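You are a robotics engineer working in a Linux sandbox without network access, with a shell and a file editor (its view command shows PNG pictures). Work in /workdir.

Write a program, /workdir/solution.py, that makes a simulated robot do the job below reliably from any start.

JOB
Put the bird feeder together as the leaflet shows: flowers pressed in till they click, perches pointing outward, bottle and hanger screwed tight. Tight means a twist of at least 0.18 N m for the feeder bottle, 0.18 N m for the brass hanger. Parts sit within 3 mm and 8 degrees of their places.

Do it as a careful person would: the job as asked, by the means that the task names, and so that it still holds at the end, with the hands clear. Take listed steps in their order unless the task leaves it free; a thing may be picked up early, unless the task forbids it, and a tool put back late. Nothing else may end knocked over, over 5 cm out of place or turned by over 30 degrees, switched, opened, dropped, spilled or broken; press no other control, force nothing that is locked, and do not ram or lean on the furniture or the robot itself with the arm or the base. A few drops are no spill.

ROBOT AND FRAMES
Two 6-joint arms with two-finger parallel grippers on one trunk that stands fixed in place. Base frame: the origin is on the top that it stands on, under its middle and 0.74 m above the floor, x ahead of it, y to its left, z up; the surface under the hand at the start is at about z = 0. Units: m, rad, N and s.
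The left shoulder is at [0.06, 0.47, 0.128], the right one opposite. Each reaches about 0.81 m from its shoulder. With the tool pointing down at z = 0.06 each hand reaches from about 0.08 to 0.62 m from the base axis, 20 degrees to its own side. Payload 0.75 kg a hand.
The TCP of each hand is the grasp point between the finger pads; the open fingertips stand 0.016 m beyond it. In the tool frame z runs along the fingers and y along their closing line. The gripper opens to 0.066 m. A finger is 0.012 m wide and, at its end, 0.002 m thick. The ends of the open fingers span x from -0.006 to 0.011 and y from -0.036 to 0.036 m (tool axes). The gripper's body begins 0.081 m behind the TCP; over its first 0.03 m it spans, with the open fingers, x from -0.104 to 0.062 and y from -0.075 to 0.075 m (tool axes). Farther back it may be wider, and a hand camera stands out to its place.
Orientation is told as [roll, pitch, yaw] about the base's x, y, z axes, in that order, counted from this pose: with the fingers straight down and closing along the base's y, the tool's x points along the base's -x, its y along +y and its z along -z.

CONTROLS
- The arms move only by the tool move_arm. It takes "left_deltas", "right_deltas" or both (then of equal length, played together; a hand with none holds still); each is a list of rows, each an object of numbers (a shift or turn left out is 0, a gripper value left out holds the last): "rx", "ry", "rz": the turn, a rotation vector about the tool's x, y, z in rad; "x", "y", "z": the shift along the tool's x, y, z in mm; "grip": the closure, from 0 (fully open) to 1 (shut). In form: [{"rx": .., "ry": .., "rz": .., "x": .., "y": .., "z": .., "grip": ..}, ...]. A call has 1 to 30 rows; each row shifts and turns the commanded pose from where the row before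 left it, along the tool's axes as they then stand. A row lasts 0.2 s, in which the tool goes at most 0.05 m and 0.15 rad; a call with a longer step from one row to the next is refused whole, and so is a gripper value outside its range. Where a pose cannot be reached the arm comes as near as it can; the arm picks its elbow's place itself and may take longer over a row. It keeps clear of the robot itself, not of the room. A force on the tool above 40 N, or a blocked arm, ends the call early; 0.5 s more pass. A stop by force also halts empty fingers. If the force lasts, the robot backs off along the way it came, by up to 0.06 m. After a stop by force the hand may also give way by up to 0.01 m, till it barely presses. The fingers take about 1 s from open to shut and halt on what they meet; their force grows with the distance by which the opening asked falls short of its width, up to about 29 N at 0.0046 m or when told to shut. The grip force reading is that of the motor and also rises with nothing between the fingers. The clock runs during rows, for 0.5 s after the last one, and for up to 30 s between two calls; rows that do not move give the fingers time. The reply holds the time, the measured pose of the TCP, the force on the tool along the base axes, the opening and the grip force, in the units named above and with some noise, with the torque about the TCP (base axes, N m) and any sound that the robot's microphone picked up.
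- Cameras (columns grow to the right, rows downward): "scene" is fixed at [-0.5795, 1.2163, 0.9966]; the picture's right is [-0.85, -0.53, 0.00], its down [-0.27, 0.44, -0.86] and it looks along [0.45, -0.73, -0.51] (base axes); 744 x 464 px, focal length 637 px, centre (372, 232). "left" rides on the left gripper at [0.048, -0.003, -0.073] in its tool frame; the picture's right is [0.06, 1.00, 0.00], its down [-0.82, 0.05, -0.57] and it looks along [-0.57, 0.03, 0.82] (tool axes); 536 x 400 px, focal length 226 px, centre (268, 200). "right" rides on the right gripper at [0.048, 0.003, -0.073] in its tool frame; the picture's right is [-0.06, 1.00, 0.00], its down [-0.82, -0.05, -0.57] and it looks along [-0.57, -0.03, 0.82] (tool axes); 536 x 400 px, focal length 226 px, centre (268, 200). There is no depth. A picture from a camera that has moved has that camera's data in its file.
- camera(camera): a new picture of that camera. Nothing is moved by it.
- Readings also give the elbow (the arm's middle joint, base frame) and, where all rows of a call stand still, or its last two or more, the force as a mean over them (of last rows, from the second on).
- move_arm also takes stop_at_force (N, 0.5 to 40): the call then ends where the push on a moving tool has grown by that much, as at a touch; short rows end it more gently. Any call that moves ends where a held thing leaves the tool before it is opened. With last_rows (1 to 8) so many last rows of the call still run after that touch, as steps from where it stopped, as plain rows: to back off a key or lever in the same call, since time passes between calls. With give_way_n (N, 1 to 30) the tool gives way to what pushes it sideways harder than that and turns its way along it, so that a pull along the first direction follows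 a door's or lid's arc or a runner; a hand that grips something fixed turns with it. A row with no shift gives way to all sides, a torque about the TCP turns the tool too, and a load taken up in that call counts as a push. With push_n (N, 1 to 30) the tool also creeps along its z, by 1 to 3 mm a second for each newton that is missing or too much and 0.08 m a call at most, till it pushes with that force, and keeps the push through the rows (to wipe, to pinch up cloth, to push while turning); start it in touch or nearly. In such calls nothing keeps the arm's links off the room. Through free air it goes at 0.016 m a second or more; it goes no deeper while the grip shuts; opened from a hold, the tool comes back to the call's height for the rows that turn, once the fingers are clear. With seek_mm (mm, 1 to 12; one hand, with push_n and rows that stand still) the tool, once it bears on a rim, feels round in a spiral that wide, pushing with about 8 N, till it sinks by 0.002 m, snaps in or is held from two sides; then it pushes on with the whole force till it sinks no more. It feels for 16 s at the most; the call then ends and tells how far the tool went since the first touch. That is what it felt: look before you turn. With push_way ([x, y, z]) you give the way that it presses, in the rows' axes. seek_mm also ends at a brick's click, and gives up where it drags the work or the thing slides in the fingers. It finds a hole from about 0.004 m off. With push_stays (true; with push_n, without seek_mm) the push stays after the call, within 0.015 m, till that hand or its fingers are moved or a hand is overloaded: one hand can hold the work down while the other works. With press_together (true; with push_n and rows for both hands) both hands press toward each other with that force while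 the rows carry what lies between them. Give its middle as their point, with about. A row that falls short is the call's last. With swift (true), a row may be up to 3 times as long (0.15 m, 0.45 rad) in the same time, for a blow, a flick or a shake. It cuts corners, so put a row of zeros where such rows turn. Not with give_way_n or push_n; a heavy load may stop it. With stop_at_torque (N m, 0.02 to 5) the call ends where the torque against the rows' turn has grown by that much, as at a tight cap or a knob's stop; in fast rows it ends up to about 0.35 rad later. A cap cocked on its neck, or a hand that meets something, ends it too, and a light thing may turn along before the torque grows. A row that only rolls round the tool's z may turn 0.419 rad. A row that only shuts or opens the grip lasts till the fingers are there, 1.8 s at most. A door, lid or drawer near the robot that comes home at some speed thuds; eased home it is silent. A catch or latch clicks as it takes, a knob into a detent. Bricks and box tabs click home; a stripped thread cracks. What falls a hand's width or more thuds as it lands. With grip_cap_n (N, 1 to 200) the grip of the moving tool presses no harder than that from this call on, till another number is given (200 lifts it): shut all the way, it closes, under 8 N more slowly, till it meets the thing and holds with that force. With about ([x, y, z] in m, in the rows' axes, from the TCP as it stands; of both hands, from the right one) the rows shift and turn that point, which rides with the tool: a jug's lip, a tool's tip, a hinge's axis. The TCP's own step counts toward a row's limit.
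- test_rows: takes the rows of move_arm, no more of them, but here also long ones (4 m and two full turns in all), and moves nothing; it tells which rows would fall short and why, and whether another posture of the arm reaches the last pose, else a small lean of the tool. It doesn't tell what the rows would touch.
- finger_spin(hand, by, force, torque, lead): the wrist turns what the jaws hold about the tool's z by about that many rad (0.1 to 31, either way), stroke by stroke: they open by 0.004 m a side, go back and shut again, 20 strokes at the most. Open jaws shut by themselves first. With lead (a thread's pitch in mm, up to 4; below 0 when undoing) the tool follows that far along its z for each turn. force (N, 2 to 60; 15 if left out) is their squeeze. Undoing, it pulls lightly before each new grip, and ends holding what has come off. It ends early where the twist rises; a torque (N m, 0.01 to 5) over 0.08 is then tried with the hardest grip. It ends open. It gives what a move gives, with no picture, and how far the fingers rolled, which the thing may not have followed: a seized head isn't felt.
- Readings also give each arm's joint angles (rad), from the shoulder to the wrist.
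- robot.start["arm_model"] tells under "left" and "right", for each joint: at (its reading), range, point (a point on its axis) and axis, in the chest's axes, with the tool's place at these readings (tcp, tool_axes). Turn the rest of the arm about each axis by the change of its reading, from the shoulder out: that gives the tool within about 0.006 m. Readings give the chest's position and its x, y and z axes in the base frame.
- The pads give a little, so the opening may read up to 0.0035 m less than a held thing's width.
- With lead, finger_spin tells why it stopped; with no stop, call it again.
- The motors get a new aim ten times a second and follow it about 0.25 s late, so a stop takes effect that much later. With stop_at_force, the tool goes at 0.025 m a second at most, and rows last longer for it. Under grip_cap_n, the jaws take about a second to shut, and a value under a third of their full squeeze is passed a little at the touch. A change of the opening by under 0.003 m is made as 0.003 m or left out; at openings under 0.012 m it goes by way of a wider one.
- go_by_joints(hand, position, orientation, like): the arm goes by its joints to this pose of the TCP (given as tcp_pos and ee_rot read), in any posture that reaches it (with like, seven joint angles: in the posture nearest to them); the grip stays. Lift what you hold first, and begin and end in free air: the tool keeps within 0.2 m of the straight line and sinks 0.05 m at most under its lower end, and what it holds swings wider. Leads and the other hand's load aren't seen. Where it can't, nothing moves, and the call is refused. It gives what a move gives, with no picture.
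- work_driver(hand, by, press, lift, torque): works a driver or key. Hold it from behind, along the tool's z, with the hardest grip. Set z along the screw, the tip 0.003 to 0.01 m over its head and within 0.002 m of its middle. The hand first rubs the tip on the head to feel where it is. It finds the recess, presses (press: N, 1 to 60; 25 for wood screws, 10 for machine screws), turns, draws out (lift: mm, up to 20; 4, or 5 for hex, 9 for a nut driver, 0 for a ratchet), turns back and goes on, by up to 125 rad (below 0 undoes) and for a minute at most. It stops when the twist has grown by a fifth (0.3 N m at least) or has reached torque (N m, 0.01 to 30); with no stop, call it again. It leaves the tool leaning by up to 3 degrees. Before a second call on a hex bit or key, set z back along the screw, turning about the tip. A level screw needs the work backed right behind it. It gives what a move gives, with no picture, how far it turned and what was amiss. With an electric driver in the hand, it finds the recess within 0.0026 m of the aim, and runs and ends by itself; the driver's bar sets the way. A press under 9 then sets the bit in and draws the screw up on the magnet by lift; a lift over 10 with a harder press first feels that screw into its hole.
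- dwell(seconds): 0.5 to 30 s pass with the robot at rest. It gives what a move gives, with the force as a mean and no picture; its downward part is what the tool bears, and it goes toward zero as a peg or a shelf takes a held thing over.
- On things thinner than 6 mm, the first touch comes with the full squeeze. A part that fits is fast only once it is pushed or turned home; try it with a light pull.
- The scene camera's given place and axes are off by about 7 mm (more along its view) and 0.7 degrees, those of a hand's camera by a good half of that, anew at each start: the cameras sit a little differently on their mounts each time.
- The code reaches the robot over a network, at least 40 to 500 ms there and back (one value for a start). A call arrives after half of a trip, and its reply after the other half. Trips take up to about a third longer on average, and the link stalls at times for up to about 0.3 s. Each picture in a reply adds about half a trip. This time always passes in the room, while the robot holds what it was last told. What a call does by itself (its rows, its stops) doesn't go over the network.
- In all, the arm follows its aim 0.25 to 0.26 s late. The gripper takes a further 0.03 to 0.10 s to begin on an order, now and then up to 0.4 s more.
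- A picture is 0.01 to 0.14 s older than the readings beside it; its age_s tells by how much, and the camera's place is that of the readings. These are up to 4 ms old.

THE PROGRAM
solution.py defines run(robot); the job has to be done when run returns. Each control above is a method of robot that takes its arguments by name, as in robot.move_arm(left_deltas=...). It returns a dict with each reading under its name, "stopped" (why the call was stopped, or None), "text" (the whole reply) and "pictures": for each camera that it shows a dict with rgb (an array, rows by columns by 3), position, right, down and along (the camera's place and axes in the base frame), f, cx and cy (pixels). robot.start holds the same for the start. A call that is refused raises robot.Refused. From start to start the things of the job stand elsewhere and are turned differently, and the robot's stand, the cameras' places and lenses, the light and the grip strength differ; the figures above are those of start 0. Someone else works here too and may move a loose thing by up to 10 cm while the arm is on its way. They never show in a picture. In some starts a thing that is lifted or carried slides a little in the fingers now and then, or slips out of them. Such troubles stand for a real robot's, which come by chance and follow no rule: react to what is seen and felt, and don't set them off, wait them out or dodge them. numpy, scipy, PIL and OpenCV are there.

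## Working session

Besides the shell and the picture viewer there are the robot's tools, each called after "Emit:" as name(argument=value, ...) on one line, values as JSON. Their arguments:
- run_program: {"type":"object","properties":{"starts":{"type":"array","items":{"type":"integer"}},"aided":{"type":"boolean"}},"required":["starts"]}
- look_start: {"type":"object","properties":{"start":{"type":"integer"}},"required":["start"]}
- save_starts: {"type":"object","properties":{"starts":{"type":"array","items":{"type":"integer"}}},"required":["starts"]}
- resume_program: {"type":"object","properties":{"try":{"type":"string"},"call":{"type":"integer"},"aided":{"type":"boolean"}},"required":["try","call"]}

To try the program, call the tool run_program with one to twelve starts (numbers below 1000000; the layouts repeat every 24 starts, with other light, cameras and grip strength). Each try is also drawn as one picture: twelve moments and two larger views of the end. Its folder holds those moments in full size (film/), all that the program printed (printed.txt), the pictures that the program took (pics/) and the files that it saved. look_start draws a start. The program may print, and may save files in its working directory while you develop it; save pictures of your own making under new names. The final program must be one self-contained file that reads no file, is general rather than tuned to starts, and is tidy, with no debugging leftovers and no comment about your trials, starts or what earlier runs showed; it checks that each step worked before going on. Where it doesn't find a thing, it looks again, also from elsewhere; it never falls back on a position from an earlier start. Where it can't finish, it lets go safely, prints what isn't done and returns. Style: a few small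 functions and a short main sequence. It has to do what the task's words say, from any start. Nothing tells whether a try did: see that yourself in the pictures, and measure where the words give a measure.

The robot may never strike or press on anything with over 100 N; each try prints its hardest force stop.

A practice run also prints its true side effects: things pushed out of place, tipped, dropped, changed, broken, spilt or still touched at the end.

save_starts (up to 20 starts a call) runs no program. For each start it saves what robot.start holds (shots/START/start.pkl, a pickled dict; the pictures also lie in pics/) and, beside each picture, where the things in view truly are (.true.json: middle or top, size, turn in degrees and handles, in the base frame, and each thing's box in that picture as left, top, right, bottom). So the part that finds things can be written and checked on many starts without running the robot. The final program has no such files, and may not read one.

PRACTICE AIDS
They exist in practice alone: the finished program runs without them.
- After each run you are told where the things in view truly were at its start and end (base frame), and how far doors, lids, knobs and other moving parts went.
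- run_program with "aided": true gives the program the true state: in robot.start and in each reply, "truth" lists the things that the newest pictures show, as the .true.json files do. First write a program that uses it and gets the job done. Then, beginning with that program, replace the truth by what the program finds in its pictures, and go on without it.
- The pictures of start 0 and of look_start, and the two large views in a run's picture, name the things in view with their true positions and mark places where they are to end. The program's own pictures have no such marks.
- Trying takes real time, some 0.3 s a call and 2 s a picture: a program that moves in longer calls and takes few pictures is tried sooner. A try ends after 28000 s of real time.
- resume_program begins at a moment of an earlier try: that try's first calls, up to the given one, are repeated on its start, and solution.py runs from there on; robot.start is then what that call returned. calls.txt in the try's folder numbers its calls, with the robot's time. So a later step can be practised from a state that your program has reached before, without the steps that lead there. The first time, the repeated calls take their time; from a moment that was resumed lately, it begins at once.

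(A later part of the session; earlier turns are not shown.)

View /workdir/v.png

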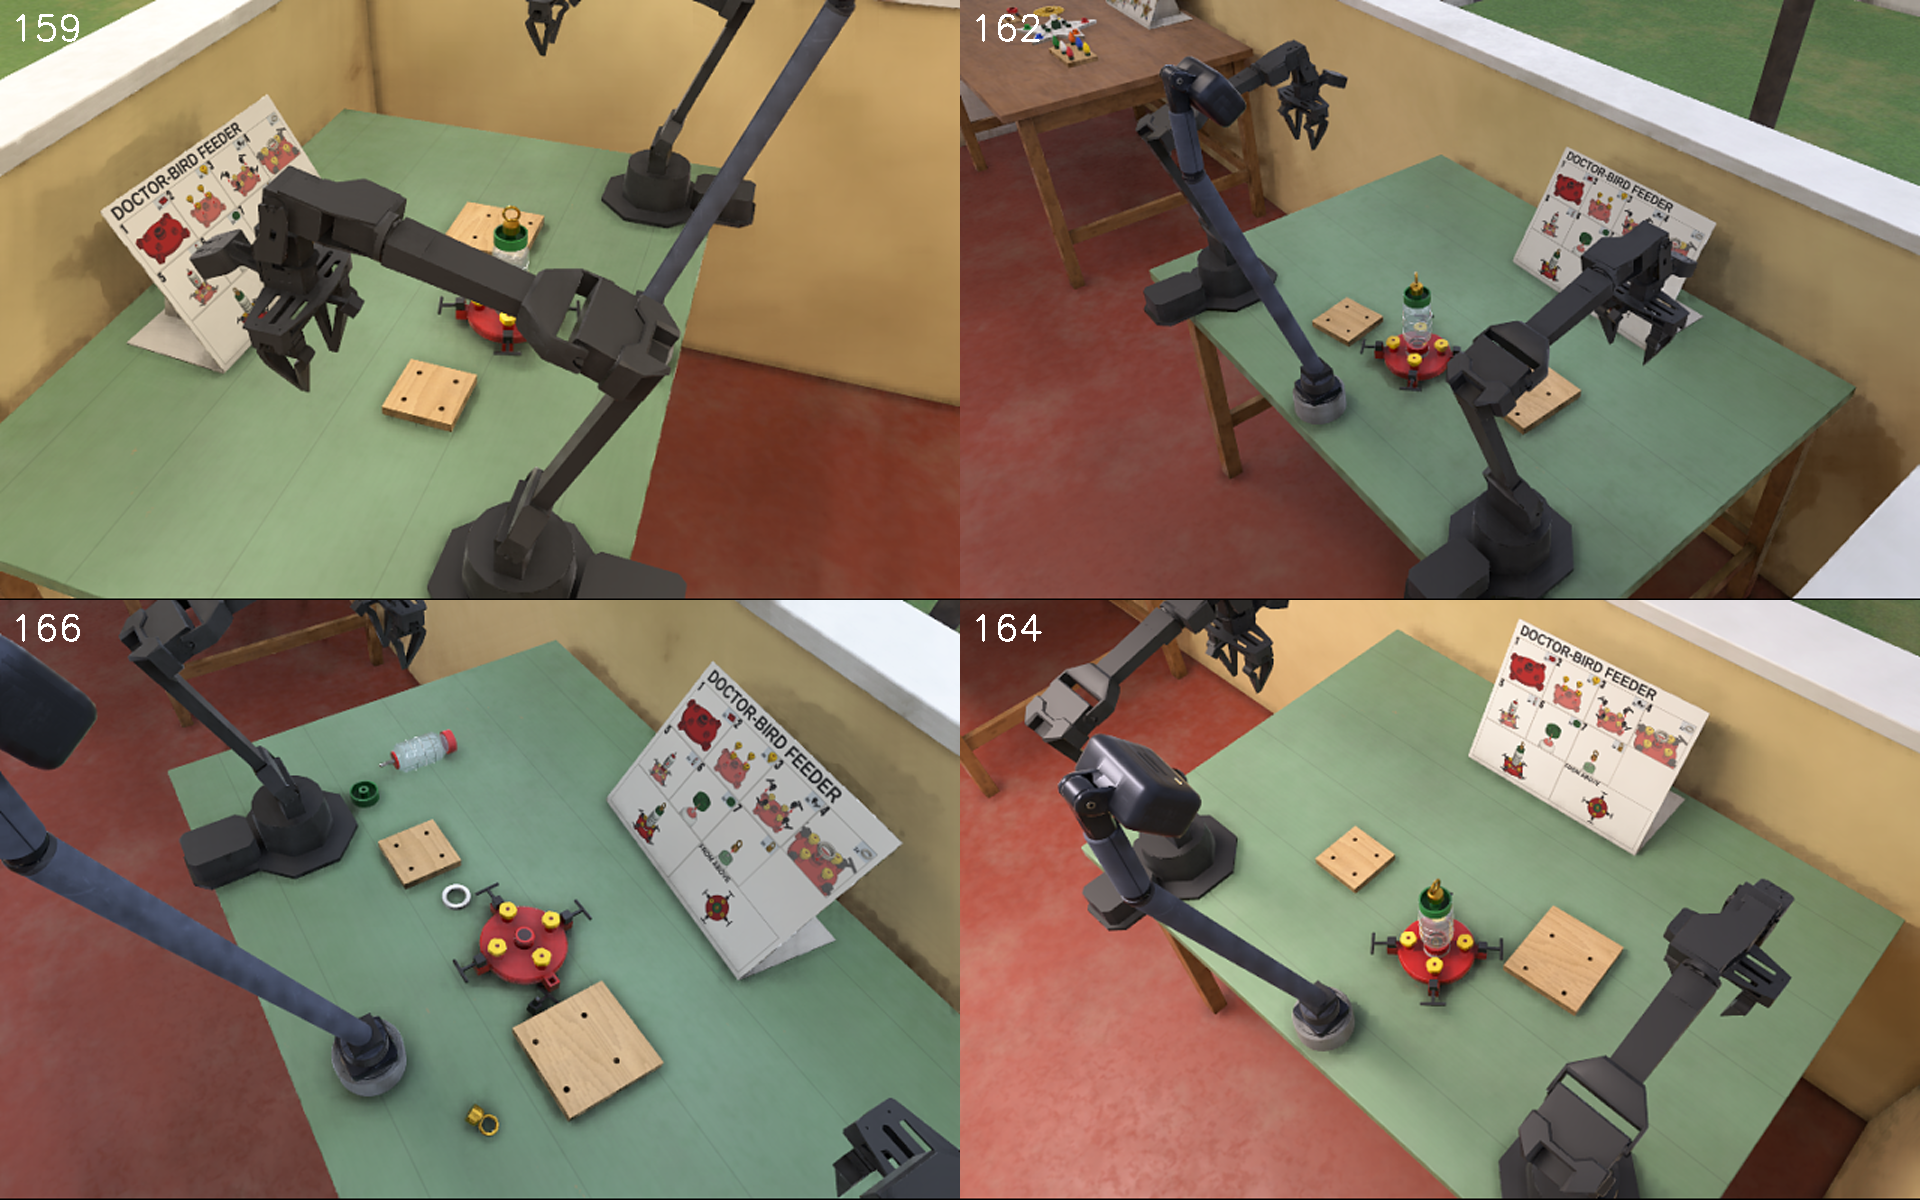

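View /workdir/v159.png

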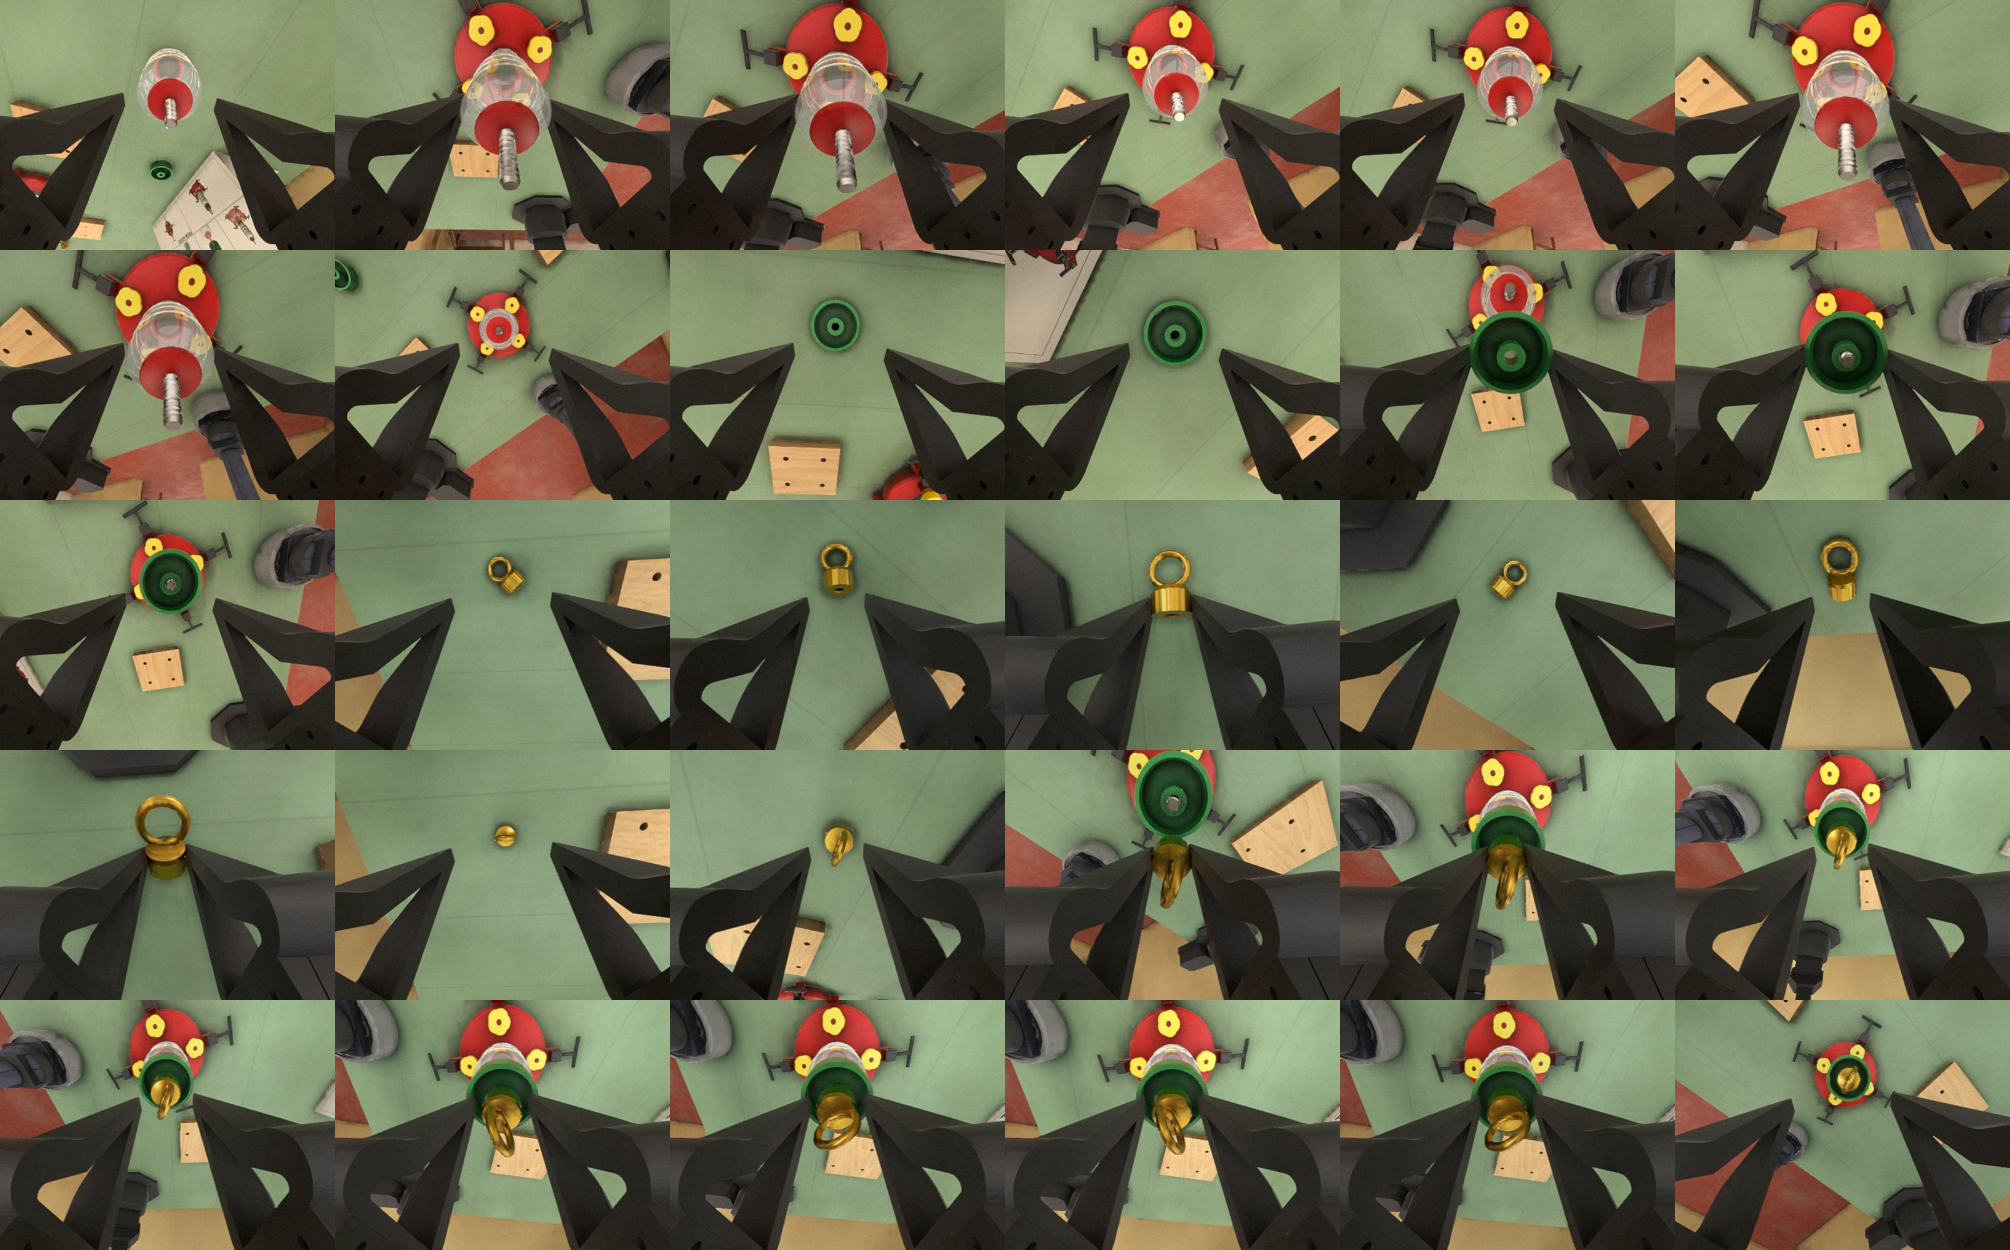

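View /workdir/v162.png

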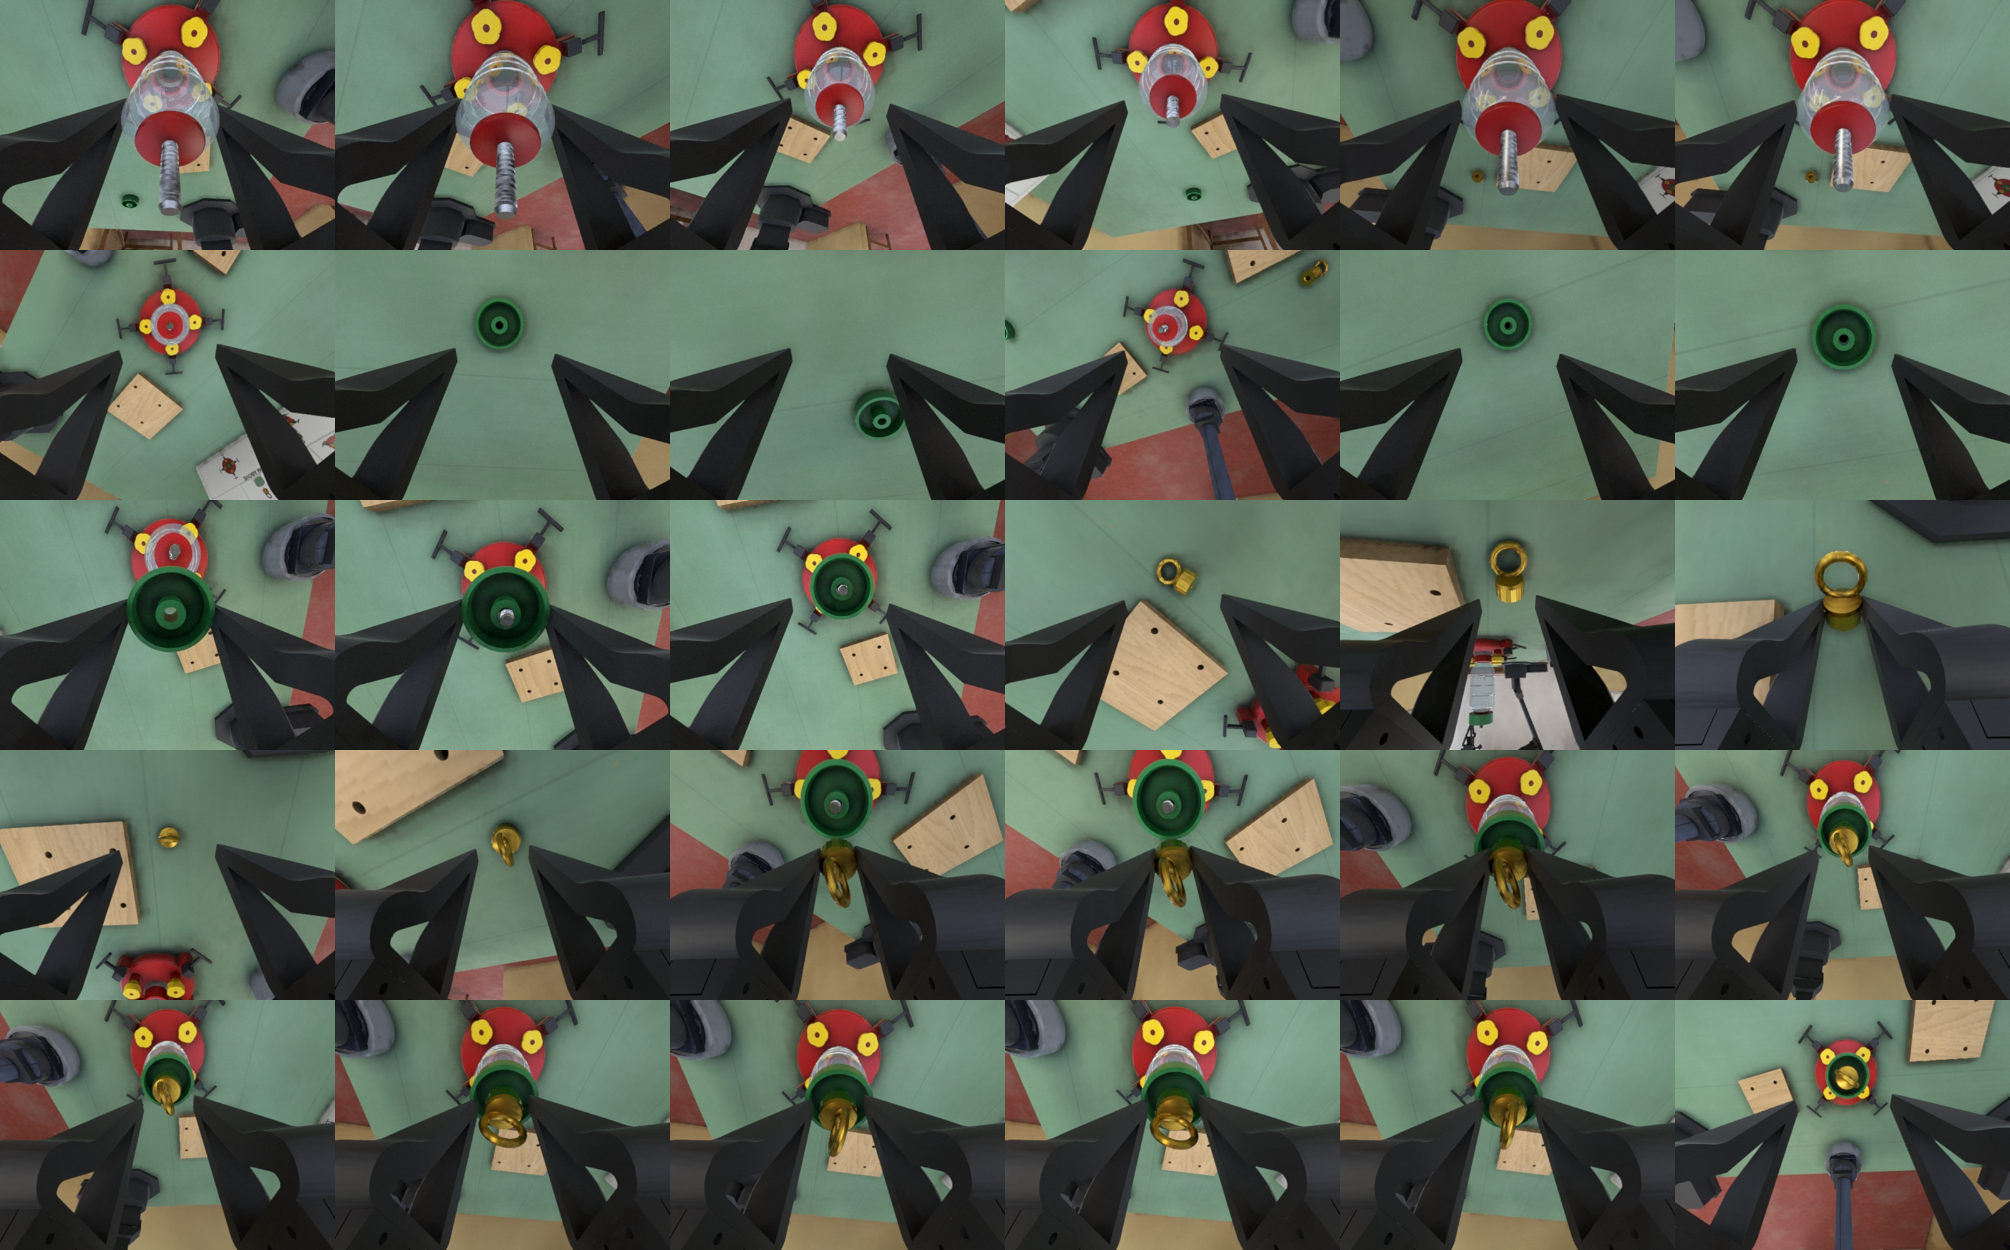

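```bash
cd /workdir; python - <<'E'
import cv2,glob,numpy as np
rows=[]
for s in (159,162):
    fs=sorted(glob.glob(f'/workdir/runs/036_start{s}/pics/*.png'))[-42:-30]
    rows+=[cv2.resize(cv2.imread(f),(335,250)) for f in fs]
cv2.imwrite('/workdir/v.png',np.vstack([np.hstack(rows[i:i+6]) for i in range(0,24,6)]))
E
```

```text
(no output)
```

View /workdir/v.png

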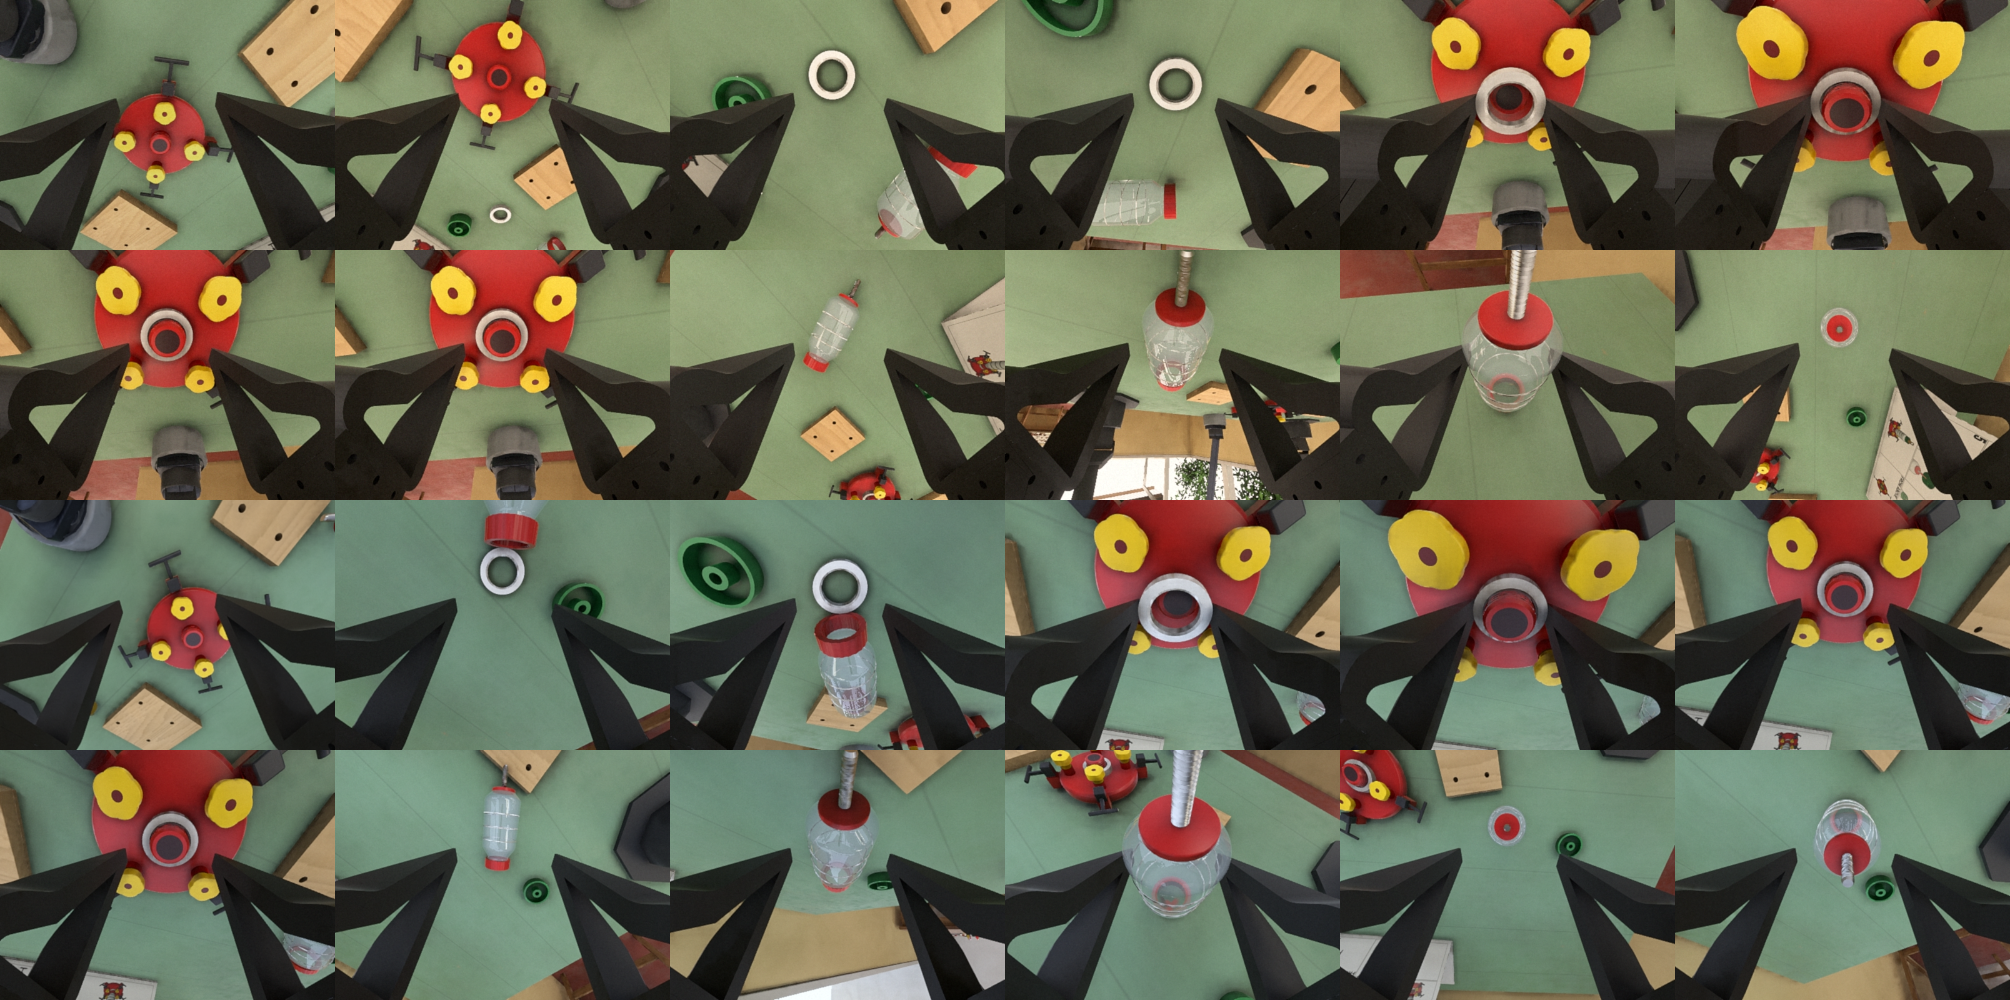

